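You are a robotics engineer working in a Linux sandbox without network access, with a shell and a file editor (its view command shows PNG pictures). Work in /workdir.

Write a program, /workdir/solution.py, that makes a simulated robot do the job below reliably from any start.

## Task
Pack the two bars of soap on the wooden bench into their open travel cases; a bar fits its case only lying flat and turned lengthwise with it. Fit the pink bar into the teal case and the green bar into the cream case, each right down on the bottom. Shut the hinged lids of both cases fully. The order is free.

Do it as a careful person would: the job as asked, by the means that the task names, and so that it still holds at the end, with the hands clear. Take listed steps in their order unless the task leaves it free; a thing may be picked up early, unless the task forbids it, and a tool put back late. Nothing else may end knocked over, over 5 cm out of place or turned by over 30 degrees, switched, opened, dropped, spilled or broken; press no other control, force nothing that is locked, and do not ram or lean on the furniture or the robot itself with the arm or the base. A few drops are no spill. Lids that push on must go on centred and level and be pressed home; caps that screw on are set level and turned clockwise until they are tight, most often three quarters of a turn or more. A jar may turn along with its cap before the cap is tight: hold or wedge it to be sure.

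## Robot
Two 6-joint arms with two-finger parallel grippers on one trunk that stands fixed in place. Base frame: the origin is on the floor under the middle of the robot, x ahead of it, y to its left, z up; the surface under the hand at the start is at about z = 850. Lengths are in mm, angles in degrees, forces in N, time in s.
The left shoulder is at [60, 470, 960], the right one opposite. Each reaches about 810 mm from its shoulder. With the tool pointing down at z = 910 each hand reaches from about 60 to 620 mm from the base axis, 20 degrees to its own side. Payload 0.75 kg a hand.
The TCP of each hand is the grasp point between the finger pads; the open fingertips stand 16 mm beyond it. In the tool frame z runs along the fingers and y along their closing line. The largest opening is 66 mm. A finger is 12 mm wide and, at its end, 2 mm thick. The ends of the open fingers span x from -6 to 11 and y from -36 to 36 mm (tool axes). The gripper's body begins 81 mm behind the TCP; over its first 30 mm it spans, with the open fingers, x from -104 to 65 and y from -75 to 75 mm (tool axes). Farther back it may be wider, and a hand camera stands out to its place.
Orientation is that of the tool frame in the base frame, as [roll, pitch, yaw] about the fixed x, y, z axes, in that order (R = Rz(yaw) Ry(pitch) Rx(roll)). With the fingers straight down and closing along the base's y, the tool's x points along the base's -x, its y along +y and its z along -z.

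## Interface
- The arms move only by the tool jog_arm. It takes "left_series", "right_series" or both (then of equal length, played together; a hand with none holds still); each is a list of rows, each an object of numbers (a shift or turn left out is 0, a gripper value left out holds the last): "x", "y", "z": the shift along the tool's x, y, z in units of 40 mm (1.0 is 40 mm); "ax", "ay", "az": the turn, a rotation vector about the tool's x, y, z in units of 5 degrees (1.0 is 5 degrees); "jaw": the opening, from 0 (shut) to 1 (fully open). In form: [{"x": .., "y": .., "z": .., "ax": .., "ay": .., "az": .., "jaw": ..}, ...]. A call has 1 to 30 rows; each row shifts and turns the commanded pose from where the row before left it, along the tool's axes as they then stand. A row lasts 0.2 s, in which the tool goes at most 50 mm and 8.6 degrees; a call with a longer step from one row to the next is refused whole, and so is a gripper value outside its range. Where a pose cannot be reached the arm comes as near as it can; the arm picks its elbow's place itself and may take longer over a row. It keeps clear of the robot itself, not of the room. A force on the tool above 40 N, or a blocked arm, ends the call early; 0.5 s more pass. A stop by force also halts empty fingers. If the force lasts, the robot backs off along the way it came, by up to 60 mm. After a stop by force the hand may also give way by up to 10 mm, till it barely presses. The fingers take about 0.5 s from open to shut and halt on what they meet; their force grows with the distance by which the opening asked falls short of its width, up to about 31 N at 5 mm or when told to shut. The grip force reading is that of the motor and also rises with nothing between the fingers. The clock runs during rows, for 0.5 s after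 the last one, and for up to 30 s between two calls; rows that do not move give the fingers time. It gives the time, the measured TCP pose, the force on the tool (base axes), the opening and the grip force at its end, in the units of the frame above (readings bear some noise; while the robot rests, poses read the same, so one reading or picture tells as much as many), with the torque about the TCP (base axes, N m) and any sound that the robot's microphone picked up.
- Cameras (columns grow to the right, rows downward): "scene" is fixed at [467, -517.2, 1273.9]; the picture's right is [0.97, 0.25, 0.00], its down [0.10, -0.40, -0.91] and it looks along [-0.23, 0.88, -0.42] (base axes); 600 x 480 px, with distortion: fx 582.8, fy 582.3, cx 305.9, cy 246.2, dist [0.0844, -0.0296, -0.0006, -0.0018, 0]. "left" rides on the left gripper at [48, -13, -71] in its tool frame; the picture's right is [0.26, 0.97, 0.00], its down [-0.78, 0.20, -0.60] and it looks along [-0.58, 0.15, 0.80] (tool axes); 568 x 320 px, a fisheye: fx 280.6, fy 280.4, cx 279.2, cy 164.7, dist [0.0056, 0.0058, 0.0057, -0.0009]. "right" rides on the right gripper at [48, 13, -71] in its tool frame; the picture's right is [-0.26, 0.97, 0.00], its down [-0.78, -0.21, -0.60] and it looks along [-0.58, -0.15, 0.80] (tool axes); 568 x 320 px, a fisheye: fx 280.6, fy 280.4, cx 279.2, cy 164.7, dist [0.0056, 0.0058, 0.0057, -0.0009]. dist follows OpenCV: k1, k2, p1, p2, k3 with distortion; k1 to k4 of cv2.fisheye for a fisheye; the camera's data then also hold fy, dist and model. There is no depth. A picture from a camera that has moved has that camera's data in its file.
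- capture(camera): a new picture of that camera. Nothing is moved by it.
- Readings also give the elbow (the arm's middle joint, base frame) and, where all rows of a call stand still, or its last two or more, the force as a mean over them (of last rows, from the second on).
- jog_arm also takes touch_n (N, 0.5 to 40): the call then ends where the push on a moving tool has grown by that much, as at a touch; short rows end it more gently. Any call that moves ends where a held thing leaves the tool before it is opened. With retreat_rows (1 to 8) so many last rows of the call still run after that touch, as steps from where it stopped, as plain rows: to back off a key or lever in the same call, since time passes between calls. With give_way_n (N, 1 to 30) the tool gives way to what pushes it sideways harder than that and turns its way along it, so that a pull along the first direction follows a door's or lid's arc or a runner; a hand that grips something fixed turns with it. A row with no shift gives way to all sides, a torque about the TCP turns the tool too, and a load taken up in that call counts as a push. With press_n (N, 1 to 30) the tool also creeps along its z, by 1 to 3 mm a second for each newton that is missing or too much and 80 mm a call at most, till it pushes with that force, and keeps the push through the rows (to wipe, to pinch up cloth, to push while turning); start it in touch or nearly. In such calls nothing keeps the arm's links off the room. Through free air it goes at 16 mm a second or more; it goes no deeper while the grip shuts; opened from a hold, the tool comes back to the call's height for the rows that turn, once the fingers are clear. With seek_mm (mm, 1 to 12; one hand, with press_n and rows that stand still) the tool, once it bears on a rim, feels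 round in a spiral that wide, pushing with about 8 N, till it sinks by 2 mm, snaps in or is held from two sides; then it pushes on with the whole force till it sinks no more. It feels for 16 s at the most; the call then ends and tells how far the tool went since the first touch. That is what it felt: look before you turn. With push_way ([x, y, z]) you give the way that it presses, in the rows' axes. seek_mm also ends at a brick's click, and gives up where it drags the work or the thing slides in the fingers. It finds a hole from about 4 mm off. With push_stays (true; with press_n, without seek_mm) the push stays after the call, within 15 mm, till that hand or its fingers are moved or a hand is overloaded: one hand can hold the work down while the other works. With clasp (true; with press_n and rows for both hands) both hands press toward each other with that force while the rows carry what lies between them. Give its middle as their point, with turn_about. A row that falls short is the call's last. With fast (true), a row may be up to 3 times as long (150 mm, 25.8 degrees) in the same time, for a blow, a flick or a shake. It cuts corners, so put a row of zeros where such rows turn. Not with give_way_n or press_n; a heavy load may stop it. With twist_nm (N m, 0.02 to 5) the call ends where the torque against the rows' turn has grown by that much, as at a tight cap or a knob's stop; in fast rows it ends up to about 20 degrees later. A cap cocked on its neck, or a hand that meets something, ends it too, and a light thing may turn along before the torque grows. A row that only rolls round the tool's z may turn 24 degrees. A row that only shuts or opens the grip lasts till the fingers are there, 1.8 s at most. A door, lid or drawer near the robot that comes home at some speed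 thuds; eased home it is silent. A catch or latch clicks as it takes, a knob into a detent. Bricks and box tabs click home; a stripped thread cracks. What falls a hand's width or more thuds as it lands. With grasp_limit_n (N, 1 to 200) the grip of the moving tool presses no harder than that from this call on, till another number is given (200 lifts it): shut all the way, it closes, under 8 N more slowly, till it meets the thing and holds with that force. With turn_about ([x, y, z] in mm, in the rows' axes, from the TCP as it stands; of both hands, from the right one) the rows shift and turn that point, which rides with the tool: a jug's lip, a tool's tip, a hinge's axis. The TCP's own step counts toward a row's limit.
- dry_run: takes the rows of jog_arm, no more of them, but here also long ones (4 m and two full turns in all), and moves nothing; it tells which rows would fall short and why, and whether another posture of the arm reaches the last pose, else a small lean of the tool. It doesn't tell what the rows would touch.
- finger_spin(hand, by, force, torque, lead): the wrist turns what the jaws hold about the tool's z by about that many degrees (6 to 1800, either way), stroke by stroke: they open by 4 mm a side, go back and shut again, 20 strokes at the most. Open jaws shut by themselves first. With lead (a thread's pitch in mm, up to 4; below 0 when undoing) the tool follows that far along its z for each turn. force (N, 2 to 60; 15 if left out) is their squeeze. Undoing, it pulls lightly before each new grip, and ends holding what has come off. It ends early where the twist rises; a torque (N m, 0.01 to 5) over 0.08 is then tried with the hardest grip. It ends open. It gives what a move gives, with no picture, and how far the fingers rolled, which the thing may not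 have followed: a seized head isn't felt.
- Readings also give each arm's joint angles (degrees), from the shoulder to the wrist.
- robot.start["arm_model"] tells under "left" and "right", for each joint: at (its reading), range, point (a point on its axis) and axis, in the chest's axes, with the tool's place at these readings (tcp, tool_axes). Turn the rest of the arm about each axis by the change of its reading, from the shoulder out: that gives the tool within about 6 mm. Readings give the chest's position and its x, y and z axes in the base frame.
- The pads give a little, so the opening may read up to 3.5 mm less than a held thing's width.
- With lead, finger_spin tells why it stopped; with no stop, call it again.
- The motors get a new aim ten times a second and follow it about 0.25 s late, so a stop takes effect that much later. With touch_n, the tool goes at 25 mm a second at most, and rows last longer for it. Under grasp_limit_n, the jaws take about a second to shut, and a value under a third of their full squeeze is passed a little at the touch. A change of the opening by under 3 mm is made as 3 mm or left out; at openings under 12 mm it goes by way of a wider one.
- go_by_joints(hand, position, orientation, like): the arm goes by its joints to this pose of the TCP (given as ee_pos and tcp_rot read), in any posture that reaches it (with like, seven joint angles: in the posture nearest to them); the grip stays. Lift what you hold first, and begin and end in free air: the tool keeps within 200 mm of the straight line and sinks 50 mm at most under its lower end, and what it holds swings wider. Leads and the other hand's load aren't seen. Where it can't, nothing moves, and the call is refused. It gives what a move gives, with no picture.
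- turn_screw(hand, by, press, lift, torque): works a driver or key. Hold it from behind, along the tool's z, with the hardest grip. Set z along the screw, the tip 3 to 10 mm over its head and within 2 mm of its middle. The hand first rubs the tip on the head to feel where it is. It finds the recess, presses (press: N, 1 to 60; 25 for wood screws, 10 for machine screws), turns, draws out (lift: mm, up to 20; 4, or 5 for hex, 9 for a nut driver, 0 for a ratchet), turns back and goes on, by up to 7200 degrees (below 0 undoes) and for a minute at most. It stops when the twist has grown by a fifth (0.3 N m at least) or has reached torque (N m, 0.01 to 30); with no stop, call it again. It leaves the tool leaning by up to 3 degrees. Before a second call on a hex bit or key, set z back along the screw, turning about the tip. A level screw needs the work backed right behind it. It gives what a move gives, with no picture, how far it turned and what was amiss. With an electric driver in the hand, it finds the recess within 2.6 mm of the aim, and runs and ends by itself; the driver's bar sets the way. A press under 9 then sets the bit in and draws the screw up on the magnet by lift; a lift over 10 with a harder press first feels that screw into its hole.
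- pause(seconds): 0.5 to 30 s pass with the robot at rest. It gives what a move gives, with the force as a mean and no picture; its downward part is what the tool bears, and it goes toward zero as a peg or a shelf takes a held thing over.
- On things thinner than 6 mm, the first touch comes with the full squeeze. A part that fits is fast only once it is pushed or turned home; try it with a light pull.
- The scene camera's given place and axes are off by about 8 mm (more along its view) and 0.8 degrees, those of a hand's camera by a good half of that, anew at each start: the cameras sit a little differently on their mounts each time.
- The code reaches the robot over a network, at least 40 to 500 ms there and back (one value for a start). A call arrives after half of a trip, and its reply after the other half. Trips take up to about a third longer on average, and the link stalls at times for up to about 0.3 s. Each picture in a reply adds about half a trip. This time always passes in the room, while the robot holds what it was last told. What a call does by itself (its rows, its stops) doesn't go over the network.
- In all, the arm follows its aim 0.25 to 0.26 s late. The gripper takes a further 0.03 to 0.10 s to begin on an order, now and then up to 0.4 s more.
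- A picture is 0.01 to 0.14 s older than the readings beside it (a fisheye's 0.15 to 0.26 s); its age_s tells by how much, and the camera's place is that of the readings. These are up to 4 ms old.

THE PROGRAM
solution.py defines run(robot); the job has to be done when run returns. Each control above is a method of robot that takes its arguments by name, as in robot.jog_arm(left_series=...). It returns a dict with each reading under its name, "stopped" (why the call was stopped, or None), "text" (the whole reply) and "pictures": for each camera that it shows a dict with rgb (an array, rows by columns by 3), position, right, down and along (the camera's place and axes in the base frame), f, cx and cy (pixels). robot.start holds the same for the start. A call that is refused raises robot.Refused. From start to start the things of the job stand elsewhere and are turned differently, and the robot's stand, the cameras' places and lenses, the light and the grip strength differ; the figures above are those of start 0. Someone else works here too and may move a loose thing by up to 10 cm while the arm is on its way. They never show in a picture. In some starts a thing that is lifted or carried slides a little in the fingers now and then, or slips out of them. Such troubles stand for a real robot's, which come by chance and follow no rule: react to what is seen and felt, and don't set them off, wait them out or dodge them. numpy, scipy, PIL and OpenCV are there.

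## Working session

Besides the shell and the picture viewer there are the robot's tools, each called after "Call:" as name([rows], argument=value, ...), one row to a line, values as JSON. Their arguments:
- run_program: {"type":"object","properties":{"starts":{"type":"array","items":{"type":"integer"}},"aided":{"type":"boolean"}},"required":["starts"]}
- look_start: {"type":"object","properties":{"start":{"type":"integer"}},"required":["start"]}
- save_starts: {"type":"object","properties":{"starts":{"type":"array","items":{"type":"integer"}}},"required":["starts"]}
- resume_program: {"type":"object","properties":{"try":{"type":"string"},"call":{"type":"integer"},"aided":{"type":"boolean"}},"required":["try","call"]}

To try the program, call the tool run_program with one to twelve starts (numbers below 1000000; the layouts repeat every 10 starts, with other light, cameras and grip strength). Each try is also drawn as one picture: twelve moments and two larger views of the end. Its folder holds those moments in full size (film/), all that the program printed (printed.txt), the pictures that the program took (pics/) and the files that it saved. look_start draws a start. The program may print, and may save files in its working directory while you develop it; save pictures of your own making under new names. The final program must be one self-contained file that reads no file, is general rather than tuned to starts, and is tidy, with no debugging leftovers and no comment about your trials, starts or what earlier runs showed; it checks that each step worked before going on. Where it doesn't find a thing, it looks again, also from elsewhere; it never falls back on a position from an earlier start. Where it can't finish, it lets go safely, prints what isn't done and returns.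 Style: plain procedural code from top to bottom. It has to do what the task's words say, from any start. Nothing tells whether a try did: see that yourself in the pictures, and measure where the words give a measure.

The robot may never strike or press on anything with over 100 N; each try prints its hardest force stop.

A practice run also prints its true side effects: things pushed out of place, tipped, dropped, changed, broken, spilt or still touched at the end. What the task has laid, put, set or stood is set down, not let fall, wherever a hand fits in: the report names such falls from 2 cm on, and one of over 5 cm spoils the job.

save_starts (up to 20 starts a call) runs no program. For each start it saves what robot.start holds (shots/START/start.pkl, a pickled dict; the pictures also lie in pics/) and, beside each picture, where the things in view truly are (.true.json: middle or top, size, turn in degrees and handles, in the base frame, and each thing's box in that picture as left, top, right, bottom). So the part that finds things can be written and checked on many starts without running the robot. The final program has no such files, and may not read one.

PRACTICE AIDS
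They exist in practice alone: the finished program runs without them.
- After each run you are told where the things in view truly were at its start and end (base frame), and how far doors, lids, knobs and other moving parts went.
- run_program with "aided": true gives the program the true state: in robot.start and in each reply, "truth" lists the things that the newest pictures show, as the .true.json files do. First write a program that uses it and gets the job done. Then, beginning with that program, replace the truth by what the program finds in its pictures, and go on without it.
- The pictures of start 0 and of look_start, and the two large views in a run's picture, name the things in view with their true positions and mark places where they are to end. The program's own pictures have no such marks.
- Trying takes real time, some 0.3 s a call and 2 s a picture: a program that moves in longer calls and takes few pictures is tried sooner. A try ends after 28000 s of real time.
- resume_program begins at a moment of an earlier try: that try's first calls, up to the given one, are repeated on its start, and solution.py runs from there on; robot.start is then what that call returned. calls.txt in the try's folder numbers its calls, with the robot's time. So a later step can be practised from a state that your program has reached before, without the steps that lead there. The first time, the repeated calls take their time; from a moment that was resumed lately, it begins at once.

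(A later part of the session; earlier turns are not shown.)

```bash
cd /workdir && cat src/p4_move.py
```

```text
# ---------------------------------------------------------------- keeping clear

CLUTTER = 36.0


def block(shape):
    """Points 10 mm apart or less that fill a shape's bounding box."""
    sides = [np.linspace(low, high, int((high - low) / 10) + 2) for low, high in zip(shape.min(0), shape.max(0))]
    return np.array(list(itertools.product(*sides)))


def body_of(world, thing):
    """Points all over a bar, or a case and its lid."""
    pose = own_pose(thing, world.state)
    lid = pose @ lid_frame(lid_angle(thing, world.state))
    return np.vstack([apply(lid if hinged else pose, block(part)) for part, hinged in parts_of(thing, None)])


def obstacles(world, *ignored):
    things = [thing for thing in standing_things(world) if not any(thing is other for other in ignored)]
    return np.vstack([np.zeros(3)] + [body_of(world, thing) for thing in things])


def hand_boxes(gap, load=None):
    """Boxes (pose in the tool frame, half size) round the body, the camera, the fingers and a held bar."""
    spans = [((-125, -75, -200), (65, 75, -81)), ((25, -38, -110), (85, 38, -58))]
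    levels = (17, 11, 4, -4, -14, -28, -48, -81)
    for side, (tip, top) in itertools.product((1, -1), zip(levels, levels[1:])):
        back, front, thick = [np.interp(top, [-81, -48, -30, 17], sizes) for sizes in ([-35, -28, -18, -3], [30, 30, 19, 9], [42, 30, 21, 2])]
        spans.append(((back, side * gap / 2, top), (front, side * (gap / 2 + thick), tip)))
    boxes = [(frame(np.add(low, high) / 2), np.abs(np.subtract(high, low)) / 2) for low, high in spans]
    return boxes + ([] if load is None else [(load, BAR_HALF)])


def corners(pose, boxes):
    signs = np.array(list(itertools.product((1, -1), repeat=3)))
    return np.vstack([apply(pose @ middle, signs * half) for middle, half in boxes])


def clearance(pose, boxes, points):
    """The hand's distance from the points, and its body's from clutter and from the back of the bench."""
    gaps = [norm(np.maximum(np.abs(apply(inv(pose @ middle), points)) - half, 0), axis=1).min() for middle, half in boxes]
    body = corners(pose, boxes[:2])
    back = np.maximum(WORK_AREA[1, 0] + 25 - body[:, 0], body[:, 2] - BENCH - 200)
    return min(*gaps, body[:, 2].min() - BENCH - CLUTTER + 10, back.min())


def solve(world, arm, pose):
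    """The joint readings at which the tool truly has this pose, or None if it is out of easy reach."""
    error = world.state[arm.slots]
    swing = [np.degrees(np.arctan2(*(apply(p, (0, 0, -200)) - arm.shoulder)[1::-1])) for p in (arm.tool, pose)]
    seed = arm.at.copy()
    seed[0] += (swing[1] - swing[0]) * arm.axes[0, 2]
    seed[5] += (yaw_of(pose) - yaw_of(arm.tool) - swing[1] + swing[0]) * arm.axes[5, 2]
    if norm(apply(pose, (0, 0, -200)) - arm.shoulder) > 598:
        return None
    joints = inverse(arm, frame(-error[6:9]) @ pose, seed)
    if joints is None:
        return None
    joints = (joints - error[:6] + 180) % 360 - 180
    inside = np.all((joints > arm.limits[:, 0] + 6) & (joints < arm.limits[:, 1] - 6))
    return joints if inside and abs(joints[3]) < 80 and joints[4] > 15 else None


def line(world, arm, goal, detour=(0, 0, 0), pace=25):
    """Tool poses from here to the goal joints, straight or swung out by the detour, eased at both ends."""
    start, end = [tool_pose(arm, world.state, joints)[:3, 3] for joints in (arm.joints, goal)]
    length = max(norm(end - start) + 2 * norm(detour), 3.5 * np.abs(goal - arm.joints).max())
    poses = []
    for part in (1 - np.cos(np.linspace(0, np.pi, int(1.5 * length / pace) + 3)[1:])) / 2:
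        pose = tool_pose(arm, world.state, arm.joints + part * (goal - arm.joints))
        pose[:3, 3] = start + part * (end - start) + np.array(detour) * min(1, 6 * part, 6 - 6 * part)
        poses.append(pose)
    return poses


def joint_path(world, arm, poses):
    error, joints, path = world.state[arm.slots], arm.joints, []
    for pose in poses:
        joints = inverse(arm, frame(-error[6:9]) @ pose, joints + error[:6])
        if joints is None:
            return None
        joints = joints - error[:6]
        path.append(joints)
    return path


def route(world, arm, goal):
    """The joint path to a pose with the least detour that keeps clear of everything, or None.
    A held bar stays as far from the bench's front edge as the things stand, in case it slips."""
    joints = solve(world, arm, goal)
    if joints is None:
        return None
    here = tool_pose(arm, world.state)
    boxes, points = hand_boxes(arm.gap, arm.load and own_pose(arm.load, world.state)), obstacles(world)
    floor = min(BENCH + CLUTTER + 5, *[corners(pose, boxes)[:, 2].min() - 4 for pose in (here, goal)])
    front = min(here[0, 3], goal[0, 3], *[place_of(world, thing)[0] for thing in standing_things(world)]) - 10
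    tightest = min(clearance(pose, boxes, points) for pose in (here, goal))
    sideways = unit(np.cross(goal[:3, 3] - here[:3, 3], [0, 0, 1]))
    inward = unit((arm.shoulder - (goal + here)[:3, 3] / 2) * [1, 1, 0])
    detours = sorted(itertools.product((0, 25, 60, 110), (0, 50, -50, 100, -100), (0, 40)), key=lambda d: 8 * d[0] + abs(d[1]) + d[2])
    for margin in (20, 8):
        for up, aside, back in detours:
            poses = line(world, arm, joints, np.array([0, 0, up]) + aside * sideways + back * inward, pace=25 if arm.load else 35)
            if arm.load and min(pose[0, 3] for pose in poses) < front:
                continue
            ends = [min(norm((pose - end)[:3, 3]) for end in (here, goal)) for pose in poses]
            if all(corners(pose, boxes)[:, 2].min() > floor and clearance(pose, boxes, points) >= min(margin, 0.8 * tightest + 0.1 * near)
                   for pose, near in zip(poses, ends)):
                path = joint_path(world, arm, poses)
                if path:
                    return path
    return None


# ---------------------------------------------------------------- moving

def lag_scale(arm, joints):
    """The shoulder's lag grows with the arm's stretch."""
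    stretch = norm((apply(forward(arm, joints)[0], (0, 0, -120)) - arm.shoulder)[:2])
    return np.array([1, stretch / 420, 1, 1, 1, 1])


def anchor_aim(world, arm):
    """Jogs are steps from the commanded pose, so that is set afresh wherever it is not known."""
    here = forward(arm, arm.joints)[0]
    arm.aim = raised(here, 10)
    angles = Rotation.from_matrix(here[:3, :3]).as_euler("xyz", degrees=True)
    try:
        read(arm, world.robot.go_by_joints(hand=arm.hand, position=arm.aim[:3, 3].tolist(), orientation=angles.tolist()))
    except world.robot.Refused:
        arm.aim = here


def jog(world, arm, rows):
    """Runs rows and then lets the arm come to rest; tells whether they all ran.
    A bar that has left the fingers is lost."""
    rows = rows + [{}]
    for first in range(0, len(rows), 30):
        try:
            reply = world.robot.jog_arm(**{arm.hand + "_series": rows[first:first + 30]})
        except world.robot.Refused:
            arm.aim = None
            return False
        read(arm, reply)
        arm.heard += str(reply.get("heard", ""))
        if arm.load and (arm.gap < arm.load_width - 8 or "left the tool" in str(reply["stopped"])):
            let_go(world, arm)
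        if reply["stopped"]:
            arm.aim = None
            return False
    return True


def let_go(world, arm):
    bar, arm.load = arm.load, None
    lose(bar, np.r_[tool_pose(arm, world.state)[:2, 3], BENCH])


def drive(world, arm, path, learn=True):
    """Follows a joint path, each joint aimed past its friction; in free air the friction is learnt."""
    if arm.aim is None:
        anchor_aim(world, arm)
    rows, start, last = [], arm.joints, arm.joints
    for joints in path:
        moved = np.abs(joints - last) > 0.04
        arm.rising = np.where(moved, joints > last, arm.rising)
        last = np.where(moved, joints, last)
        aim = forward(arm, joints - arm.lag[arm.rising, range(6)] * lag_scale(arm, joints))[0]
        whole = inv(arm.aim) @ aim
        count = int(max(norm(whole[:3, 3]) / 48, norm(turn_of(whole)) / 8.3)) + 1
        marks = [frame(whole[:3, 3] * k / count, turn_of(whole) * k / count) for k in range(count + 1)]
        for before, after in zip(marks, marks[1:]):
            step = inv(before) @ after
            rows.append(dict(zip(("x", "y", "z", "ax", "ay", "az"), np.r_[step[:3, 3] / 40, turn_of(step) / 5].tolist())))
        arm.aim = aim
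    ran = jog(world, arm, rows)
    swing = min(0.2 + np.abs(arm.joints - start).max() / 30, 2)
    loosen(world, arm.slots[:6], np.sqrt(swing) * np.array([0.04, 0.04, 0.04, 0.12, 0.12, 0.12]))
    if ran and learn:
        arm.lag[arm.rising, range(6)] += 0.5 * (arm.joints - path[-1]) / lag_scale(arm, path[-1])
        arm.lag = np.clip(arm.lag, JOINT_LAG - 0.8, JOINT_LAG + 0.8)
    return ran


def miss(world, arm, goal):
    """How far the fingertips are from where the goal pose has them."""
    return apply(tool_pose(arm, world.state), FINGERTIP) - apply(goal, FINGERTIP)


def step(world, arm, goal, pace=20, learn=True):
    """Goes straight toward a pose, once; tells whether nothing stopped it."""
    joints = solve(world, arm, goal)
    path = joints is not None and joint_path(world, arm, line(world, arm, joints, pace=pace))
    return bool(path) and drive(world, arm, path, learn)


def move(world, arm, goal, pace=20, within=4.0):
    """Goes straight to a pose and corrects; tells whether the tool got there."""
    for _ in range(4):
        if norm(miss(world, arm, goal)) < within or not step(world, arm, goal, pace):
            break
    return norm(miss(world, arm, goal)) < within + 2


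def travel(world, arm, goal):
    """Goes to a pose by a clear way; tells whether the tool got there.
    At full stretch the joints' friction alone can stop a move, so it is taken up again."""
    load = arm.load
    for _ in range(3):
        path = route(world, arm, goal) if arm.load is load else None
        if path is None:
            return False
        arm.parked = False
        if drive(world, arm, path):
            return move(world, arm, goal, within=5)
    return False


def descend(world, arm, goal, height, up=(0, 0, 1)):
    """Goes down to so far above a pose, provided that the tool is over it."""
    here = tool_pose(arm, world.state)
    if norm(np.cross((goal - here)[:3, 3], up)) > 10 or norm(turn_of(goal @ inv(here))) > 10:
        return False
    return move(world, arm, frame(height * np.array(up)) @ goal, pace=8, within=4 if height > 4 else 2.5)


def withdraw(world, arm, height):
    """Takes the fingertips up to this height over the bench, and inward if the arm is too short."""
    here = tool_pose(arm, world.state)
    rise = BENCH + height - apply(here, FINGERTIP)[2]
    inward = unit((arm.shoulder - here[:3, 3]) * [1, 1, 0])
    goals = [frame(back * inward) @ raised(here, rise) for back in (0, 10, 20, 35, 50)]
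    goals = [goal for goal in goals if solve(world, arm, goal) is not None]
    return rise < 3 or bool(goals) and step(world, arm, goals[0], pace=12)


def set_gap(world, arm, gap):
    if gap != arm.asked_gap:
        arm.asked_gap = gap
        jog(world, arm, [{"jaw": min(gap / FULL_GAP, 1.0)}, {}])


def facing(arm, point, tilt, swing):
    """The tool's orientation with the camera toward the shoulder, swung about the vertical and tilted outward."""
    heading = np.degrees(np.arctan2(*(np.asarray(point) - arm.shoulder)[1::-1]))
    return frame(turn=(0, 0, heading)) @ frame(turn=(0, -tilt, 0)) @ frame(turn=(0, 0, swing)) @ DOWN


def placed(orientation, tool_point, point):
    """The pose with this orientation that brings a point of the tool frame to a point of the room."""
    pose = orientation.copy()
    pose[:3, 3] = point - orientation[:3, :3] @ tool_point
    return pose


def park(world, arm):
    spot = np.array([290.0, 450.0 * arm.side, BENCH + 230])
    arm.parked = arm.parked or travel(world, arm, placed(facing(arm, spot, 0, 0), FINGERTIP, spot))
    return arm.parked


def use(world, arm):
    """Gets the other arm out of the way."""
    return all(park(world, other) for other in world.arms if other is not arm)


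def look_at(world, arm, point, distance, swing=0, orientation=None):
    """Brings a point between the open fingers in the picture and observes; returns what was seen."""
    eye = arm.mount[:3, 3]
    orientations = [] if orientation is None else [orientation]
    orientations += [facing(arm, point, tilt, turn) for turn in (swing, 0) for tilt in (0, 10, 20, 30, 40)]
    boxes, points = hand_boxes(arm.gap), obstacles(world)
    for orientation, farther in itertools.product(orientations, (0, 25, 50)):
        pose = placed(orientation, eye + (distance + farther) * unit([0, 0, 24] - eye), point)
        clear = corners(pose, boxes)[:, 2].min() > BENCH + CLUTTER + 5 and clearance(pose, boxes, points) > 15
        if clear and travel(world, arm, pose):
            return observe(world, arm)
    return []


def inspect(world, arm, thing, orientation=None, swing=0):
    """Looks closely at a thing, from other sides too if need be; if no look shows it, it is lost."""
    for view in ((190, swing, orientation), (220, swing + 45), (220, swing - 45)):
        if thing.anchor is None:
            return False
        middle = (0, 15 * (lid_angle(thing, world.state) > 60), 25) if thing.is_case else (0, 0, 0)
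        middle = apply(own_pose(thing, world.state), middle)
        if thing in look_at(world, arm, middle, *view):
            return True
    lose(thing, middle)
    return False


def nearest_arm(world, point):
    return min(world.arms, key=lambda arm: norm(arm.shoulder - point) + 120 * arm.parked)


def locate(world, things):
    """Looks for those of the things that are lost: where they last were, and then all over the bench."""
    views = []
    for thing in things:
        if thing.last_place is not None:
            arm = nearest_arm(world, thing.last_place)
            views += [([thing], arm, thing.last_place, *view) for view in ((270, 0), (340, 45), (340, -45))]
    for (x, swing), arm, y in itertools.product(((370, 0), (300, 35), (450, -35)), world.arms[::-1], (330, 150, 0)):
        views.append((things, arm, np.array([x, y * arm.side, BENCH]), 380, swing))
    for wanted, arm, point, distance, swing in views:
        if any(map(is_lost, wanted)) and use(world, arm):
            look_at(world, arm, point, distance, swing)
    return not any(map(is_lost, things))
```

```bash
cd /workdir && cat src/p5_task.py
```

```text
# ---------------------------------------------------------------- moving a bar

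CARRY_HEIGHT = 45.0
GRIP_DEPTH = 15.0
PITCHES = range(0, 40, 5)


def strain(world, arm, poses, boxes, points):
    """How awkward these poses are for an arm; infinite if it cannot take them or is not clear."""
    cost = 0.0
    for pose in poses:
        joints = solve(world, arm, pose)
        room = -1 if joints is None else clearance(pose, boxes, points)
        if room < 3 or corners(pose, boxes)[:, 2].min() < BENCH + 3:
            return np.inf
        stretch = norm(apply(pose, (0, 0, -200)) - arm.shoulder)
        cost = max(cost, max(stretch - 580, 0) + max(15 - room, 0) + 0.1 * max(abs(joints[5]) - 60, 0))
    return cost


def cheapest(options):
    return min((option for option in options if np.isfinite(option.cost)), key=lambda option: option.cost, default=None)


def with_tips_at(pose, height):
    """The same pose with the lowest corner of the fingers at this height."""
    return raised(pose, height - apply(pose, np.vstack(finger_parts(2 * BAR_HALF[1])))[:, 2].min())


def top_face(pose):
    return max(FACES, key=lambda face: (pose @ face)[2, 2])


def grip_pose(pitch, depth=GRIP_DEPTH):
    """The tool's pose in the frame of a bar's top face, with the fingers on either side of it."""
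    return with_tips_at(DOWN @ frame(turn=(0, -pitch, 0)) @ frame(-FINGERTIP), -depth)


def best_grip(world, arm, bar, lying, pitch):
    """The best way to hold a bar that lies at this pose, or None. Where its middle is hemmed in, it is
    taken nearer to an end, then less deep, and then with the fingers so close that they just brush a case."""
    points, face = obstacles(world, bar), top_face(lying)
    width = 2 * np.abs(face[:3, 1]) @ BAR_HALF
    for (spare, brush), depth, far in itertools.product(((16, 0), (6, 16)), (GRIP_DEPTH, 9), (0, 15, 27)):
        grips = [frame((shift, 0, 0), (0, 0, turn)) @ grip_pose(pitch, depth) for shift in {far, -far} for turn in (0, 180)]
        ways = [[lying @ face @ raised(grip, height) for height in (0, 20, CARRY_HEIGHT)] for grip in grips]
        costs = [strain(world, arm, poses, hand_boxes(width + spare - brush), points) for poses in ways]
        if np.isfinite(min(costs)):
            return SimpleNamespace(cost=min(costs) + 2 * far + 10 * (GRIP_DEPTH - depth + brush),
                                   grip=face @ grips[np.argmin(costs)], width=width, gap=width + spare)
    return None


def drop_pose(world, case, held, way):
    """The tool's pose with the held bar in the mouth of a case. The fingers stay just over the rim:
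    between the bar and the walls they would wedge and lift the case."""
    return with_tips_at(own_pose(case, world.state) @ way @ inv(held), BENCH + CASE_RIM + 2)


def over(pose, held, height=CARRY_HEIGHT):
    """The same pose with the held bar so high over the bench."""
    return raised(pose, BENCH + height - apply(pose @ held, BAR_SHAPE)[:, 2].min())


def best_drop(world, arm, bar, held):
    """The best way to bring a bar that is held so into its case, level or with one end a little ahead, or None."""
    boxes, points = hand_boxes(2 * BAR_HALF[1]), obstacles(world, bar, bar.case)
    options = []
    for turn, slope in itertools.product((0, 180), (0, 5, -5, 10, -10)):
        way = frame(turn=(0, 0, turn)) @ frame(turn=(0, slope, 0))
        pose = drop_pose(world, bar.case, held, way)
        cost = strain(world, arm, [pose, over(pose, held)], boxes, points) + 4 * abs(slope)
        options.append(SimpleNamespace(cost=cost, way=way, pose=pose))
    return cheapest(options)


def plans_for(world, bar):
    """The arms and pitches of the grip with which a bar can be put into its case."""
    drops = [(arm, pitch, best_drop(world, arm, bar, inv(FACES[0] @ grip_pose(pitch)))) for arm in world.arms for pitch in PITCHES]
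    return [SimpleNamespace(cost=drop.cost + 0.6 * pitch, arm=arm, pitch=pitch, drop=drop) for arm, pitch, drop in drops if drop]


def relays(world):
    """Plans that only take a bar up, so as to lay it down elsewhere."""
    return [SimpleNamespace(cost=0.6 * pitch, arm=arm, pitch=pitch, drop=None) for arm in world.arms for pitch in range(0, 60, 10)]


def best_plan(world, bar, lying, plans):
    """The best of these plans for a bar that lies at this pose, with its grip, or None."""
    grips = [(plan, best_grip(world, plan.arm, bar, lying, plan.pitch)) for plan in plans]
    return cheapest(SimpleNamespace(**{**vars(plan), **vars(grip), "cost": plan.cost + grip.cost}) for plan, grip in grips if grip)


def lift(world, arm):
    """Takes the held bar up to carrying height, drawing it out sideways from under an open lid."""
    here, held = tool_pose(arm, world.state), own_pose(arm.load, world.state)
    boxes, points, options = hand_boxes(arm.gap, held), obstacles(world), []
    for far, heading in [(0, 0), *itertools.product((20, 40), range(0, 360, 45))]:
        goal = frame(apply(frame(turn=(0, 0, heading)), (far, 0, 0))) @ over(here, held)
        room = min(clearance(goal, boxes, points), 12) + min(clearance((here + goal) / 2, boxes, points), 6)
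        options.append(SimpleNamespace(cost=np.inf if solve(world, arm, goal) is None else 0.1 * far - room, goal=goal))
    best = cheapest(options)
    return bool(best) and step(world, arm, best.goal, pace=12)


def pick(world, bar, plan):
    """Takes a bar up to carrying height; tells whether it is seen in the hand there."""
    arm, grip, anchor = plan.arm, plan.grip, bar.anchor
    if anchor is None or not inspect(world, arm, bar, own_pose(bar, world.state) @ grip) or bar.anchor is not anchor:
        return False
    lying = own_pose(bar, world.state)
    up = (lying @ top_face(lying))[:3, 2]
    set_gap(world, arm, plan.gap)
    if not travel(world, arm, frame(CARRY_HEIGHT * up) @ lying @ grip):
        return False
    for height in (28, 12, 0):
        if bar not in observe(world, arm) or not descend(world, arm, own_pose(bar, world.state) @ grip, height, up):
            return False
    held = inv(tool_pose(arm, world.state)) @ own_pose(bar, world.state)
    held[1, 3] = 0
    set_thing(world, bar, held, [2, 2, 2, 2, 3, 3, 0], holder=arm)
    arm.load, arm.load_width, bar.handled = bar, plan.width, True
    set_gap(world, arm, 0)
    if arm.load and arm.gap > arm.load_width + 2:
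        let_go(world, arm)
    return bool(arm.load) and lift(world, arm) and bar in observe(world, arm)


def release(world, arm):
    """Opens the fingers over the rim; if the walls stop them, they let off and try again higher up."""
    let_go(world, arm)
    for _ in range(3):
        set_gap(world, arm, 58)
        if arm.gap > 56.5:
            break
        set_gap(world, arm, arm.gap - 3)
        step(world, arm, raised(tool_pose(arm, world.state), 5), pace=6)


def place(world, arm, bar, approach):
    """Carries the held bar to its case, looking from so far ahead of it, and sets it in.
    It keeps the bar if it loses sight of either of them."""
    case, seen = bar.case, []
    for ahead in approach:
        held = arm.load and own_pose(bar, world.state)
        drop = arm.load and not is_lost(case) and best_drop(world, arm, bar, held)
        if not drop:
            return
        arrived = travel(world, arm, frame(-ahead * own_pose(case, world.state)[:3, 1]) @ over(drop.pose, held))
        seen = observe(world, arm) if arrived else []
        if arrived and case not in seen:
            return
    for underside in (CASE_RIM + 8, CASE_RIM - 3, 0, 0):
        if not arm.load or case not in seen or bar not in seen:
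            return
        pose = drop_pose(world, case, own_pose(bar, world.state), drop.way)
        height = (over(pose, own_pose(bar, world.state), underside) - pose)[2, 3]
        if height <= 0 and norm(miss(world, arm, pose)) < 2.5:
            break
        if not descend(world, arm, pose, max(height, 0)):
            return
        seen = observe(world, arm)
    if arm.load and not is_lost(case):
        release(world, arm)
        loosen(world, case.slots, [2, 2, 0, 0, 0, 2, 2])
        set_thing(world, bar, own_pose(case, world.state) @ SEAT, [4, 3, 4, 4, 4, 4, 0])


def bareness(world, point, size):
    """The share of bare wood in a square of this size round a point."""
    return np.sum(world.bare[np.abs(MAP_GRID - point)[..., :2].max(-1) < size / 2]) * (CELL / size) ** 2


def bare_spots(world, point):
    """Poses for a bar on bare wood and well clear of the other things, the nearest to a point first."""
    things = obstacles(world)
    places = sorted(MAP_GRID[::10, ::10].reshape(-1, 3), key=lambda place: norm(place - point))
    places = [place[:2] for place in places if bareness(world, place, 120) > 0.9 and norm((things - place)[:, :2], axis=1).min() > 65]
    return [frame((*place, BENCH + BAR_HALF[2]), (0, 0, yaw)) for place in places for yaw in range(0, 360, 45)]


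def lay_down(world, arm):
    """Lays the held bar on bare wood, if possible where an arm that reaches its case can take it.
    A bar that is held on edge is leaned over so far that it comes to lie flat."""
    bar, held = arm.load, own_pose(arm.load, world.state)
    lean, gap = frame(turn=(-50 * round(held[2, 1]), 0, 0)), arm.load_width + 16
    boxes, points, plans = hand_boxes(gap), obstacles(world), [] if is_lost(bar.case) else plans_for(world, bar)
    goals = ((spot, over(spot @ lean @ inv(held), held)) for spot in bare_spots(world, tool_pose(arm, world.state)[:3, 3]))
    goals = ((spot, goal) for spot, goal in goals if strain(world, arm, [goal, over(goal, held, 0)], boxes, points) < 15)
    goals, handy = itertools.tee(goals)
    handy = ((spot, goal) for spot, goal in handy if best_plan(world, bar, spot, plans))
    for _, goal in itertools.chain(itertools.islice(handy, 8), itertools.islice(goals, 8)):
        if not arm.load or travel(world, arm, goal):
            break
    for height in (10, 0):
        observe(world, arm)
        if arm.load:
            here, held = tool_pose(arm, world.state), own_pose(bar, world.state)
            over_case = clearance(over(here, held, 0), hand_boxes(arm.gap, held), obstacles(world)) < 1
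            step(world, arm, over(here, held, height + CASE_RIM * over_case), pace=8)
    if arm.load:
        let_go(world, arm)
        set_gap(world, arm, gap)
        step(world, arm, tool_pose(arm, world.state) @ frame((0, 0, -25)), pace=8)


def transfer(world, bar):
    """One try at getting a bar into its case or, if that takes two grips, flat on the bench near it.
    Tells whether the bar could be gripped as it lay."""
    case, lying = bar.case, own_pose(bar, world.state)
    plans = plans_for(world, bar) if top_face(lying) is FACES[0] else []
    plan = best_plan(world, bar, lying, plans) or best_plan(world, bar, lying, relays(world))
    if not plan or not use(world, plan.arm):
        return False
    arm, anchor = plan.arm, case.anchor
    if plan.drop:
        inspect(world, arm, case, plan.drop.pose)
    if case.anchor is anchor and pick(world, bar, plan) and plan.drop:
        case.handled = True
        for approach in ((75, 35, 0), (60, 0), (90, 45, 0)):
            if arm.load:
                place(world, arm, bar, approach)
            if arm.load:
                lift(world, arm)
    if arm.load:
        lay_down(world, arm)
    withdraw(world, arm, 55)
    set_gap(world, arm, FULL_GAP)
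    withdraw(world, arm, 105)
    return True


def look_over(world, bar):
    """Finds out from two sides how a bar has come to lie."""
    for swing in (25, -25):
        if locate(world, [bar.case, bar]):
            arm = nearest_arm(world, place_of(world, bar))
            if use(world, arm):
                inspect(world, arm, bar, swing=swing)


def is_seated(world, bar):
    """Tells whether a bar lies flat and lengthwise on the bottom of its case."""
    if bar.anchor is None or bar.case.anchor is None:
        return bar.done
    pose = inv(own_pose(bar.case, world.state) @ SEAT) @ own_pose(bar, world.state)
    return np.all(np.abs(pose[:3, 3]) < (9, 8, 7)) and np.all(np.abs(np.diag(pose)) > np.cos(np.radians(10)))


# ---------------------------------------------------------------- pushing with the shut fingers

def finger_front(orientation, way, height):
    """How far the shut fingers stand out along a level way at this height over their tips."""
    corners = apply(orientation, np.array(finger_parts(0)[:2]) - FINGERTIP)
    tips, roots = corners[:, :4].reshape(-1, 3), corners[:, 4:].reshape(-1, 3)
    part = np.maximum((height - tips[:, 2]) / (roots[:, 2] - tips[:, 2]), 0)
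    return np.max((tips + part[:, None] * (roots - tips)) @ way)


def best_stroke(world, thing, way, stroke):
    """The arm and the orientation that suit a push on a thing along a level way best, or None.
    For an orientation, stroke gives the tool's poses: over the start, at the start, and onward."""
    boxes, points, body = hand_boxes(0), obstacles(world, thing), body_of(world, thing)
    options = []
    for arm, tilt, swing in itertools.product(world.arms, range(0, 60, 10), (0, 45, -45, 90, -90)):
        orientation = facing(arm, place_of(world, thing), tilt, swing)
        poses = stroke(orientation)
        overhang = -np.degrees(np.arcsin(orientation[:3, 2] @ way))
        cost = 0.3 * tilt + 0.5 * max(overhang, 0) + 0.05 * abs(swing) + 8 * arm.parked
        cost += max(20 - clearance(poses[1], boxes[:2], body), 0) + strain(world, arm, poses[:2] + poses[3::4], boxes, points)
        options.append(SimpleNamespace(cost=cost, arm=arm, orientation=orientation, stroke=stroke))
    return cheapest(options)


def begin_stroke(world, thing, plan):
    """Brings the shut fingers to the start of a stroke; tells whether the thing is still where it was."""
    arm, anchor = plan.arm, thing.anchor
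    if not inspect(world, arm, thing, plan.orientation) or thing.anchor is not anchor:
        return False
    set_gap(world, arm, 0)
    if not travel(world, arm, plan.stroke(plan.orientation)[0]):
        return False
    observe(world, arm)
    return thing.anchor is anchor and move(world, arm, plan.stroke(plan.orientation)[1], pace=12, within=3)


def run_stroke(world, plan):
    path = joint_path(world, plan.arm, plan.stroke(plan.orientation)[2:])
    return bool(path) and drive(world, plan.arm, path, learn=False)


def end_stroke(world, plan, shift):
    """Draws the fingers back along themselves and by this shift, and opens them."""
    step(world, plan.arm, frame(shift - 40 * plan.orientation[:3, 2]) @ tool_pose(plan.arm, world.state))
    set_gap(world, plan.arm, FULL_GAP)


def bar_stroke(world, bar, way, orientation):
    """Tool poses that bring the shut fingers down beside a bar and push it just under its top."""
    shape = apply(own_pose(bar, world.state), BAR_SHAPE)
    touch = shape.mean(0)
    touch += way * (np.min((shape - touch) @ way) - finger_front(orientation, way, 10))
    touch[2] = shape[:, 2].max() - 8
    tips = [touch + way * along for along in range(-8, 56, 4)]
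    return [placed(orientation, FINGERTIP, tip) for tip in [tips[0] - 35 * orientation[:3, 2]] + tips]


def nudge(world, bar):
    """Pushes a bar that lies too close to a case along its length, to where it can be gripped."""
    lying = own_pose(bar, world.state)
    along = unit(lying[:3, 0] * [1, 1, 0])
    ways = [way for way in (along, -along) if bareness(world, lying[:3, 3] + 70 * way, 40) > 0.6
            and best_plan(world, bar, frame(55 * way) @ lying, relays(world))]
    plan = cheapest(filter(None, (best_stroke(world, bar, way, partial(bar_stroke, world, bar, way)) for way in ways)))
    if plan and apart(world, bar, bar.case) > 40 and use(world, plan.arm):
        if begin_stroke(world, bar, plan):
            run_stroke(world, plan)
            bar.handled = True
            lose(bar, np.r_[tool_pose(plan.arm, world.state)[:2, 3], BENCH])
        end_stroke(world, plan, np.zeros(3))


def lid_stroke(world, case, end, orientation):
    """Tool poses that bring the shut fingers down behind the lid and then turn it to the end angle.
    While the lid leans back they rise faster than its tab, for a level push would jam it."""
    pose, start, tips = own_pose(case, world.state), lid_angle(case, world.state), []
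    for angle in np.linspace(start, end, 14):
        tip, tab = apply(lid_frame(angle), [(0, -55, LID_THICKNESS), (0, -73, 4.7)])
        tip[2] -= np.interp(angle, [90, LID_OPEN], [0, 20])
        tip[1] = max(tip[1] + 4 * np.sin(np.radians(angle)), tab[1] + finger_front(orientation, -pose[:3, 1], tab[2] - tip[2]))
        tips.append(tip)
    ready = apply(pose, tips[0] + apply(frame(turn=(-min(start, 90), 0, 0)), (0, 0, 7)))
    above = ready - orientation[:3, 2] * (50 if start > 100 else 30)
    return [placed(orientation, FINGERTIP, tip) for tip in [above, ready, *apply(pose, tips)]]


def shut(world, bar):
    """One stroke on the lid over a seated bar: an open lid is first stood up, and then pressed shut."""
    case = bar.case
    end, back = 80 * (lid_angle(case, world.state) > 100), own_pose(case, world.state)[:3, 1]
    plan = best_stroke(world, case, -back, partial(lid_stroke, world, case, end))
    if not plan or not use(world, plan.arm):
        return
    arm = plan.arm
    if begin_stroke(world, case, plan) and is_seated(world, bar):
        bar.anchor, bar.done, arm.heard = None, True, ""
        home = plan.stroke(plan.orientation)[-1]
        pressed = run_stroke(world, plan) and end == 0
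        for depth in (3, 7, 12):
            if pressed and "click" not in arm.heard:
                step(world, arm, raised(home, -depth), pace=6, learn=False)
        world.state[case.slots[6]] = end
        loosen(world, case.slots, [3, 3, 0, 0, 0, 3, 8])
    end_stroke(world, plan, back * (10 if end else 0))
    if end == 0 and all(inspect(world, arm, case, swing=swing) for swing in (30, -30)):
        case.done = bar.done and lid_angle(case, world.state) < 2.5


# ---------------------------------------------------------------- the job

def run(robot):
    world = make_world(robot)
    for arm in world.arms:
        calibrate_camera(world, make_view(arm, robot.start["pictures"][arm.hand]))
    locate(world, list(world.things.values()))
    pairs = [(world.things[bar], world.things[case]) for bar, case in PAIRS]
    for bar, case in 2 * pairs:
        for _ in range(8):
            if case.done or not locate(world, [case, bar]):
                break
            if is_seated(world, bar):
                shut(world, bar)
                continue
            if not transfer(world, bar):
                nudge(world, bar)
            look_over(world, bar)
    for arm in world.arms:
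        park(world, arm)
    for bar, case in pairs:
        if not is_seated(world, bar):
            print(f"Not done: the {bar.name} is not in the {case.name}.")
        if not case.done:
            print(f"Not done: the {case.name} is not shut.")
```

```bash
cd /workdir && cat src/p2_vision.py src/p3_find.py
```

```text
# ---------------------------------------------------------------- outlines in pictures

def project(picture, points):
    """Fisheye pixels of points in the camera's frame."""
    radius = norm(points[..., :2], axis=-1) + 1e-9
    angle = np.arctan2(radius, points[..., 2])
    scale = angle * np.polyval([*picture["dist"][::-1], 1], angle ** 2) / radius
    return points[..., :2] * scale[..., None] * [picture["f"], picture["fy"]] + [picture["cx"], picture["cy"]]


def outline(picture, pose, vertices):
    """Evenly spaced points on the outline of a convex part, their pixels and outward normals."""
    seen = apply(pose, vertices)
    ahead = unit(unit(seen).mean(0))
    across = unit(np.cross([0.1, 1, 0], ahead))
    flat = seen @ np.c_[across, np.cross(ahead, across)] / np.maximum(seen @ ahead, 1)[:, None]
    order = cv2.convexHull(np.float32(1000 * flat), returnPoints=False)[:, 0]
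    corners = vertices[np.r_[order, order[0]]]
    length = np.r_[0, np.cumsum(norm(np.diff(project(picture, apply(pose, corners)), axis=0), axis=1))]
    spots = np.linspace(0, length[-1], int(np.clip(length[-1] / 3, 8, 300)), endpoint=False) + 0.2
    points, onward = [np.stack([np.interp(s, length, c) for c in corners.T], 1) for s in (spots, spots + 0.1)]
    pixels = project(picture, apply(pose, points))
    normals = unit(project(picture, apply(pose, onward)) - pixels)[:, ::-1] * [1, -1]
    return points, pixels, normals * np.sign(np.sum((pixels - pixels.mean(0)) * normals))


def parts_of(thing, arm):
    """The convex parts of a thing, each with whether it turns with the lid."""
    if thing.name == "fingers":
        return [(part, False) for part in finger_parts(arm.gap)]
    if thing.is_case:
        return [(CASE_SHAPE, False), (LID_SHAPE, True), (TAB_SHAPE, True)]
    return [(BAR_SHAPE, False)]


def placed_parts(thing, pose, lid):
    return [apply(pose @ lid_frame(lid) if hinged else pose, part) for part, hinged in parts_of(thing, None)]


def seen_from(arm, thing, state):
    """A thing's pose in the frame of this arm's camera."""
    carried = thing.holder is arm or thing.name == "fingers"
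    return inv(camera_mount(arm, state) if carried else camera_pose(arm, state)) @ own_pose(thing, state)


def outlines(view, thing, state):
    pose = seen_from(view.arm, thing, state)
    lid = pose @ lid_frame(lid_angle(thing, state))
    return [outline(view.picture, lid if hinged else pose, part) for part, hinged in parts_of(thing, view.arm)]


def cover(view, shapes, margin):
    """The mask of the pixels within so many pixels of any of these outlines."""
    mask = np.zeros(view.rgb.shape[:2], np.uint8)
    for _, pixels, _ in shapes:
        polygon = np.int32(np.round(pixels * 8))
        cv2.fillPoly(mask, [polygon], 1, shift=3)
        if margin:
            cv2.polylines(mask, [polygon], True, 1, 2 * margin, shift=3)
    return mask


def masked(mask, pixels):
    columns, rows = np.int32(np.clip(np.round(pixels), 0, np.array(mask.shape[::-1]) - 1)).T
    return mask[rows, columns] > 0


def sample(image, pixels):
    pixels = np.float32(pixels)
    return cv2.remap(image, pixels[..., 0], pixels[..., 1], cv2.INTER_LINEAR)


def make_view(arm, picture):
    rgb = cv2.GaussianBlur(np.float32(picture["rgb"]), (0, 0), 0.6)
    return SimpleNamespace(arm=arm, picture=picture, rgb=rgb)


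def hidden_from(world, view, thing):
    """The pixels where a thing's outline cannot be trusted to show."""
    others = [] if thing is world.fingers else [world.fingers]
    if thing.holder is None and thing is not world.fingers:
        others += [other for other in standing_things(world) if other is not thing]
    if view.arm.load not in (None, thing):
        others.append(view.arm.load)
    mask = np.zeros(view.rgb.shape[:2], np.uint8)
    for other in others:
        shapes = outlines(view, other, world.state)
        if other.is_case and not thing.is_case and apart(world, thing, other) < 60:
            # A bar in or on a case shows through its mouth, and in front of the inside of its lid.
            pose = seen_from(view.arm, other, world.state)
            mask |= cover(view, shapes[:1], 0) & ~cover(view, [outline(view.picture, pose, CASE_MOUTH)], 0)
            if inv(pose @ lid_frame(lid_angle(other, world.state)))[2, 3] > 0:
                mask |= cover(view, shapes[1:], 2)
        else:
            mask |= cover(view, shapes, 4)
    mask[:3] = mask[-3:] = mask[:, :3] = mask[:, -3:] = 1
    return mask


# Weights of log red, green and blue that are higher inside a thing than outside, and the least step.
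CONTRAST = {
    "pink bar": ((0.4, -1.4, 1), 0.09), "green bar": ((-0.8, 1.2, -0.3), 0.1), "teal case": ((-1, 1, 0), 0.2),
    "cream case": ((-1, 0, 1), 0.05), "mouth": ((-0.3, -0.4, -0.3), 0.1), "fingers": ((-0.3, -0.4, -0.3), 0.4)}


def find_edges(view, pixels, normals, reach, kind):
    """How far along each normal the edge lies, or NaN where there is none."""
    weights, least = CONTRAST[kind]
    steps = np.arange(-reach - 2.5, reach + 2.6, 0.5)
    line = pixels[:, None] + normals[:, None] * steps[:, None]
    along = normals[:, None, ::-1] * [1, -1]
    colours = np.mean([sample(view.rgb, line + k * along) for k in (-1, 0, 1)], 0)
    contrast = np.log(colours + 8) @ weights
    fall = contrast[:, 2:-8] - contrast[:, 8:-2]
    # Cream is cooler than the wood, but warmer than most else that may lie behind it.
    strength = np.maximum(fall, -fall - 0.03) if kind == "cream case" else fall
    best = np.argmax(strength * (1 - 0.4 * (steps[5:-5] / reach) ** 2), 1)
    rows = np.arange(len(pixels))
    window = rows[:, None], best[:, None] + np.arange(11)
    if kind == "cream case":
        profile = -contrast[window] * np.sign(fall[rows, best])[:, None]
    else:
        profile = np.einsum("nsc,nc->ns", colours[window], colours[window][:, -1] - colours[window][:, 0])
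    slope = np.maximum(np.diff(profile), 0) ** 2 + 1e-12
    offset = steps[best + 5] + slope @ np.arange(-2.25, 2.3, 0.5) / slope.sum(1)
    return np.where(strength[rows, best] > least, offset, np.nan)


def match_edges(view, thing, state, hidden, reach):
    """Pairs the visible points of a thing's outline with edges of the picture."""
    shapes = outlines(view, thing, state)
    masks = [cover(view, [shape], 0) for shape in shapes]
    lines = [(shape, hinged, thing.name, masks[:i] + masks[i + 1:])
             for i, (shape, (_, hinged)) in enumerate(zip(shapes, parts_of(thing, view.arm)))]
    if thing.name == "cream case" and not thing.handled:
        pose = seen_from(view.arm, thing, state)
        mouth = outline(view.picture, pose, CASE_MOUTH)
        outward = np.sign(mouth[0]) * np.maximum(np.abs(mouth[0]) - (CASE_HALF - 14.4), 0) * [1, 1, 0]
        near = np.sum(outward * (inv(pose)[:3, 3] - mouth[0]), 1) > 0
        lines.append(([column[near] for column in mouth], False, "mouth", masks[1:]))
    found = []
    for (points, pixels, normals), hinged, kind, others in lines:
        free = ~masked(np.maximum.reduce([hidden, *others]), pixels + 2.5 * normals) & ~masked(hidden, pixels)
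        if kind == "fingers":
            free &= points[:, 2] > -15
        if free.any():
            offsets = find_edges(view, pixels[free], normals[free], reach, kind)
            found.append(np.c_[points[free], np.full(free.sum(), hinged), pixels[free], normals[free], offsets])
    table = np.vstack(found) if found else np.zeros((0, 9))
    return SimpleNamespace(points=table[:, :3], hinged=table[:, 3:4] > 0, pixels=table[:, 4:6], normals=table[:, 6:8],
                           offsets=table[:, 8], in_view=1 - masked(hidden, np.vstack([shape[1] for shape in shapes])).mean())


def edge_errors(world, view, thing, state, edges):
    """How far the edges lie outside the outline that this state predicts, in pixels."""
    blur = state[world.blur]
    pose = seen_from(view.arm, thing, state) @ frame(blur[:3], blur[3:6])
    points = np.where(edges.hinged, apply(lid_frame(lid_angle(thing, state)), edges.points), edges.points)
    moved = project(view.picture, apply(pose, points)) - edges.pixels
    return edges.offsets - np.sum(moved * edges.normals, 1) - blur[6]


def fit(world, view, thing, guess=None, reaches=(8, 6, 4, 3, 2)):
    """One iterated Kalman update from a thing's outline; the world itself is left as it is.

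    The result tells how many outline points were in view, which share of them lie on an edge,
    and how surprising the new state is."""
    restart(world, world.blur, [0.2, 0.2, 0.2, 0.15, 0.15, 0.15, 0.3])
    slots = np.r_[world.blur, view.arm.slots, thing.slots]
    state = world.state if guess is None else guess
    hidden = hidden_from(world, view, thing)
    cross = world.covariance[:, slots]
    for reach in reaches:
        edges = match_edges(view, thing, state, hidden, reach)
        found = np.isfinite(edges.offsets)
        if found.sum() < 12:
            return SimpleNamespace(in_view=edges.in_view, count=len(found), support=0.0, surprise=0.0)
        errors = edge_errors(world, view, thing, state, edges)[found]
        nudged = [edge_errors(world, view, thing, state + 0.01 * (np.arange(len(state)) == i), edges)[found] for i in slots]
        jacobian = (errors[:, None] - np.transpose(nudged)) / 0.01
        target = errors + jacobian @ (state - world.state)[slots]
        for scale in (reach / 2, reach / 4, reach / 4):
            weighted = jacobian.T / (1 + (errors / scale) ** 2) / max(1, reach / 3)
            gain = inv(np.eye(len(slots)) + weighted @ jacobian @ cross[slots]) @ weighted
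            pull = gain @ target
            state = world.state + cross @ pull
            errors = target - jacobian @ cross[slots] @ pull
    return SimpleNamespace(
        state=state, covariance=world.covariance - cross @ gain @ jacobian @ cross.T, in_view=edges.in_view, count=len(found),
        support=np.sum(np.abs(errors) < 1.2) / len(found), surprise=np.sqrt(abs(pull @ cross[slots] @ pull)))


def accept(world, result):
    world.state = result.state
    world.covariance = (result.covariance + result.covariance.T) / 2


def calibrate_camera(world, view):
    """Finds how the camera sits on the hand from the outline of the fingers."""
    result = fit(world, view, world.fingers, reaches=(30, 25, 20, 12, 8, 5, 3, 2, 2))
    view.arm.calibrated = result.support > 0.6
    if view.arm.calibrated:
        accept(world, result)


# ---------------------------------------------------------------- finding things by their colour

WIDE_REACHES = (20, 14, 10, 6, 4, 3, 2)


def ramp(values, zero, one):
    return np.clip((values - zero) / (one - zero), 0, 1)


def colour_map(logs, name):
    """How much each pixel looks like the thing, from 0 to 1, by its colour against the wood's."""
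    red, green, blue = np.moveaxis(logs, -1, 0)
    warm, yellow = red - green, green - blue
    if name == "pink bar":
        return ramp(0.4 * warm - yellow, 0.15, 0.3) * ramp(warm, -0.15, -0.05)
    if name == "green bar":
        return ramp(warm, -0.2, -0.35) * ramp(yellow, -0.2, -0.1) * ramp(green, -0.4, -0.1)
    if name == "teal case":
        return ramp(warm, -0.25, -0.4) * ramp(yellow, -0.08, -0.18) * ramp(yellow, -0.6, -0.48)
    return ramp(warm + yellow, -0.05, -0.17) * ramp(yellow, -0.3, -0.2) * ramp(warm, -0.3, -0.2) * ramp(green, -1.2, -0.8)


def map_cells(points, eye):
    """Where points fall on the top view when they are seen from the eye."""
    flat = eye[:2] + (points[..., :2] - eye[:2]) * (eye[2] - MAP_HEIGHT) / np.maximum(eye[2] - points[..., 2:], 15)
    return (flat - WORK_AREA[0]) / CELL


def map_pixels(world, view):
    """The pixel of each cell of the top view, and which pixels are clear of the hand and its load."""
    in_hand = [world.fingers] + [view.arm.load] * (view.arm.load is not None)
    clear = 1 - cover(view, [shape for part in in_hand for shape in outlines(view, part, world.state)], 3)
    return project(view.picture, apply(inv(camera_pose(view.arm, world.state)), MAP_GRID)), clear


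def against_wood(view, pixels, clear):
    """The picture's log colours less those of the bench's wood."""
    logs = np.log(cv2.GaussianBlur(view.rgb, (0, 0), 0.8) + 4)
    bench = sample(logs, pixels)[sample(np.float32(clear), pixels) > 0.99]
    warm, yellow = -np.diff(bench).T
    wood = bench[(warm > 0) & (warm < 0.5) & (yellow > 0.1)]
    return logs - np.median(wood if len(wood) > 100 else logs.reshape(-1, 3), 0)


def filling(view, thing, state, colour, hidden):
    """How much more of the thing's colour there is inside its outline than just outside."""
    shapes = outlines(view, thing, state)
    inside, around = cover(view, shapes, 0), cover(view, shapes, 8) - cover(view, shapes, 2)
    return cv2.mean(colour, inside * (1 - hidden))[0] - cv2.mean(colour, around * (1 - hidden))[0]


def postures(thing):
    """The ways in which a thing may stand: its pose over a spot of the bench, and its lid's angle."""
    if thing.is_case:
        return [(np.eye(4), lid) for lid in ((LID_OPEN, 90, 55, 25, 0) if thing.handled else (LID_OPEN,))]
    rests = [(13, 0, 0)] + [(26, 0, 20), (26, 0, -20), (27, 30, 0), (27, -30, 0), (25, 90, 0), (43, 0, 0)] * thing.handled
    return [(frame((0, 0, height), (roll, pitch, 0)), 0) for height, roll, pitch in rests]


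def guesses(world, view, thing, posture, lid, colour, visible):
    """The poses at which a thing's silhouette matches its colour in the top view best."""
    eye = camera_pose(view.arm, world.state)[:3, 3]
    blobs = cv2.GaussianBlur(colour * visible, (0, 0), 6)
    peaks = np.argwhere((blobs == cv2.dilate(blobs, np.ones((15, 15)))) & (blobs > 0.3))
    half, play = 36, 14
    padded = np.pad(np.where(visible, colour, np.float32(0.4)), half + play, constant_values=0.4)
    found = []
    for row, column in sorted(peaks, key=lambda peak: -blobs[tuple(peak)])[:12]:
        patch = padded[row:row + 2 * (half + play) + 1, column:column + 2 * (half + play) + 1]
        place = np.r_[MAP_GRID[row, column, :2], BENCH]
        if thing.anchor is not None and norm(place - place_of(world, thing)) > 170:
            continue
        for yaw in range(0, 360 if thing.is_case else 180, 10):
            pose = frame(place, (0, 0, yaw)) @ posture
            shapes = [map_cells(points, eye) for points in placed_parts(thing, pose, lid)]
            middle = np.vstack(shapes).mean(0)
            inside = np.zeros((2 * half + 1,) * 2, np.uint8)
            for shape in shapes:
                cv2.fillConvexPoly(inside, cv2.convexHull(np.int32(np.round(shape - middle + half))), 1)
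            around = cv2.dilate(inside, cv2.getStructuringElement(cv2.MORPH_ELLIPSE, (9, 9))) - inside
            template = np.float32(inside / inside.sum() - around / max(around.sum(), 1))
            _, score, _, best = cv2.minMaxLoc(cv2.matchTemplate(patch, template, cv2.TM_CCORR))
            pose[:2, 3] += CELL * (np.array(best) - play + [column, row] - middle)
            found.append((score, pose))
    distinct = []
    for score, pose in sorted(found, key=lambda guess: -guess[0]):
        alike = [norm((pose - other)[:3, 3]) < 15 and norm(turn_of(inv(other) @ pose)) < 25 for other in distinct]
        if score > 0.3 and len(distinct) < (3 if thing.handled else 5) and not any(alike):
            distinct.append(pose)
    return distinct


def convincing(thing, result):
    return (result.count >= 25 and result.support > (0.53 if thing.is_case else 0.7)
            and result.surprise < min(4 + result.count / 25, 10 * result.support - 2))


def trial_of(world):
    return SimpleNamespace(**{**vars(world), "state": world.state.copy(), "covariance": world.covariance.copy()})


def track(world, view, thing):
    """The best fit of a thing near where it is expected; in doubt it is also fitted as if it had been nudged."""
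    results = [fit(world, view, thing)]
    if results[0].support < 0.8 or results[0].surprise > 4:
        results.append(fit(world, view, thing, reaches=WIDE_REACHES))
        if results[0].in_view > 0.6 and thing.holder is None:
            trial = trial_of(world)
            loosen(trial, thing.slots, [8, 8, 0, 0, 0, 5, 5 * thing.is_case])
            results.append(fit(trial, view, thing, reaches=WIDE_REACHES))
    scores = [convincing(thing, result) + result.support - 0.03 * result.surprise - doubt
              for result, doubt in zip(results, (0, 0.03, 0.1))]
    return results[np.argmax(scores)]


def search(world, view, thing, least_support=0.0):
    """Looks for a thing all over the picture, and tells whether it is there."""
    pixels, clear = map_pixels(world, view)
    logs = against_wood(view, pixels, clear)
    names = next(pair for pair in PAIRS if thing.name in pair) if thing.is_case and thing.handled else [thing.name]
    colour = np.float32(np.max([colour_map(logs, name) for name in names], 0))
    top_view = sample(colour, pixels), sample(np.float32(clear), pixels) > 0.99
    starts = [(pose, lid) for posture, lid in postures(thing) for pose in guesses(world, view, thing, posture, lid, *top_view)]
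    spread = [40, 40, 0, 0, 0, 20, 2 * thing.is_case]
    if thing.handled:
        spread = [40, 40, 0, 0, 0, 20, 8] if thing.is_case else [10, 10, 10, 8, 8, 8, 0]
    anchor, trials = thing.anchor, []
    for pose, lid in starts:
        trial = trial_of(world)
        set_thing(trial, thing, pose, spread, lid)
        result = fit(trial, view, thing)
        if convincing(thing, result) and result.in_view > 0.6 and result.support > least_support:
            fill = filling(view, thing, result.state, colour, hidden_from(trial, view, thing))
            if fill + result.support > 1.7:
                trials.append((result.support + fill, result, pose, seen_from(view.arm, thing, result.state)))
    thing.anchor = anchor
    if not trials:
        return False
    _, result, pose, seen = max(trials, key=lambda trial: trial[0])
    if anchor is not None:
        # It may be the arm that is off, and not the thing that has moved.
        change = inv(thing.anchor) @ camera_pose(view.arm, world.state) @ seen
        if not thing.is_case and change[0, 0] < 0:
            change = change @ frame(turn=(0, 0, 180))
        guess = world.state.copy()
        guess[thing.slots[:6]] = np.r_[change[:3, 3], turn_of(change)]
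        unmoved = fit(world, view, thing, guess, reaches=(4, 4, 3, 2))
        if convincing(thing, unmoved) and unmoved.surprise < 3.5:
            accept(world, unmoved)
            return True
    thing.anchor = pose
    accept(world, result)
    return True


def note_bare_wood(world, view):
    pixels, clear = map_pixels(world, view)
    eye = camera_pose(view.arm, world.state)[:3, 3]
    visible = (sample(np.float32(clear), pixels) > 0.99) & (norm(MAP_GRID - eye, axis=-1) < 2 * (eye[2] - BENCH))
    tint = np.abs(np.diff(sample(against_wood(view, pixels, clear), pixels))).max(-1)
    world.bare[visible] = tint[visible] < 0.13


def follow(world, view, thing):
    """Updates a thing from a picture and tells whether it shows there.
    A thing that should be in plain view and is not is lost."""
    if thing.anchor is None:
        return is_lost(thing) and search(world, view, thing)
    if thing.holder is not None:
        # A held bar may slide and turn between the pads.
        axes = np.abs(own_pose(thing, world.state)[:3, :3].T)
        loosen(world, thing.slots[:6], np.r_[axes @ [4, 0.5, 5], axes @ [1, 6, 1]])
    result = track(world, view, thing)
    found = convincing(thing, result)
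    doubtful = result.support < 0.7 and result.in_view > 0.6 if found else result.in_view > 0.25
    if doubtful and thing.holder is None and search(world, view, thing, found * (result.support + 0.1)):
        return True
    if found:
        accept(world, result)
    elif thing.holder is None and result.in_view > 0.7 and result.support < 0.4:
        lose(thing, place_of(world, thing))
    return found


def observe(world, arm):
    """Takes a picture, updates all that it shows, and returns the things that were seen."""
    view = make_view(arm, world.robot.capture(camera=arm.hand)["pictures"][arm.hand])
    if not arm.calibrated and arm.gap > FULL_GAP - 2:
        calibrate_camera(world, view)
    # What is harder to make out comes later, when more of what might mislead is accounted for.
    things = sorted(world.things.values(), key=lambda thing: (
        thing.holder is None, thing.anchor is None, thing.handled and not thing.is_case, "cream" in thing.name))
    seen = [thing for thing in things if follow(world, view, thing)]
    note_bare_wood(world, view)
    return seen
```

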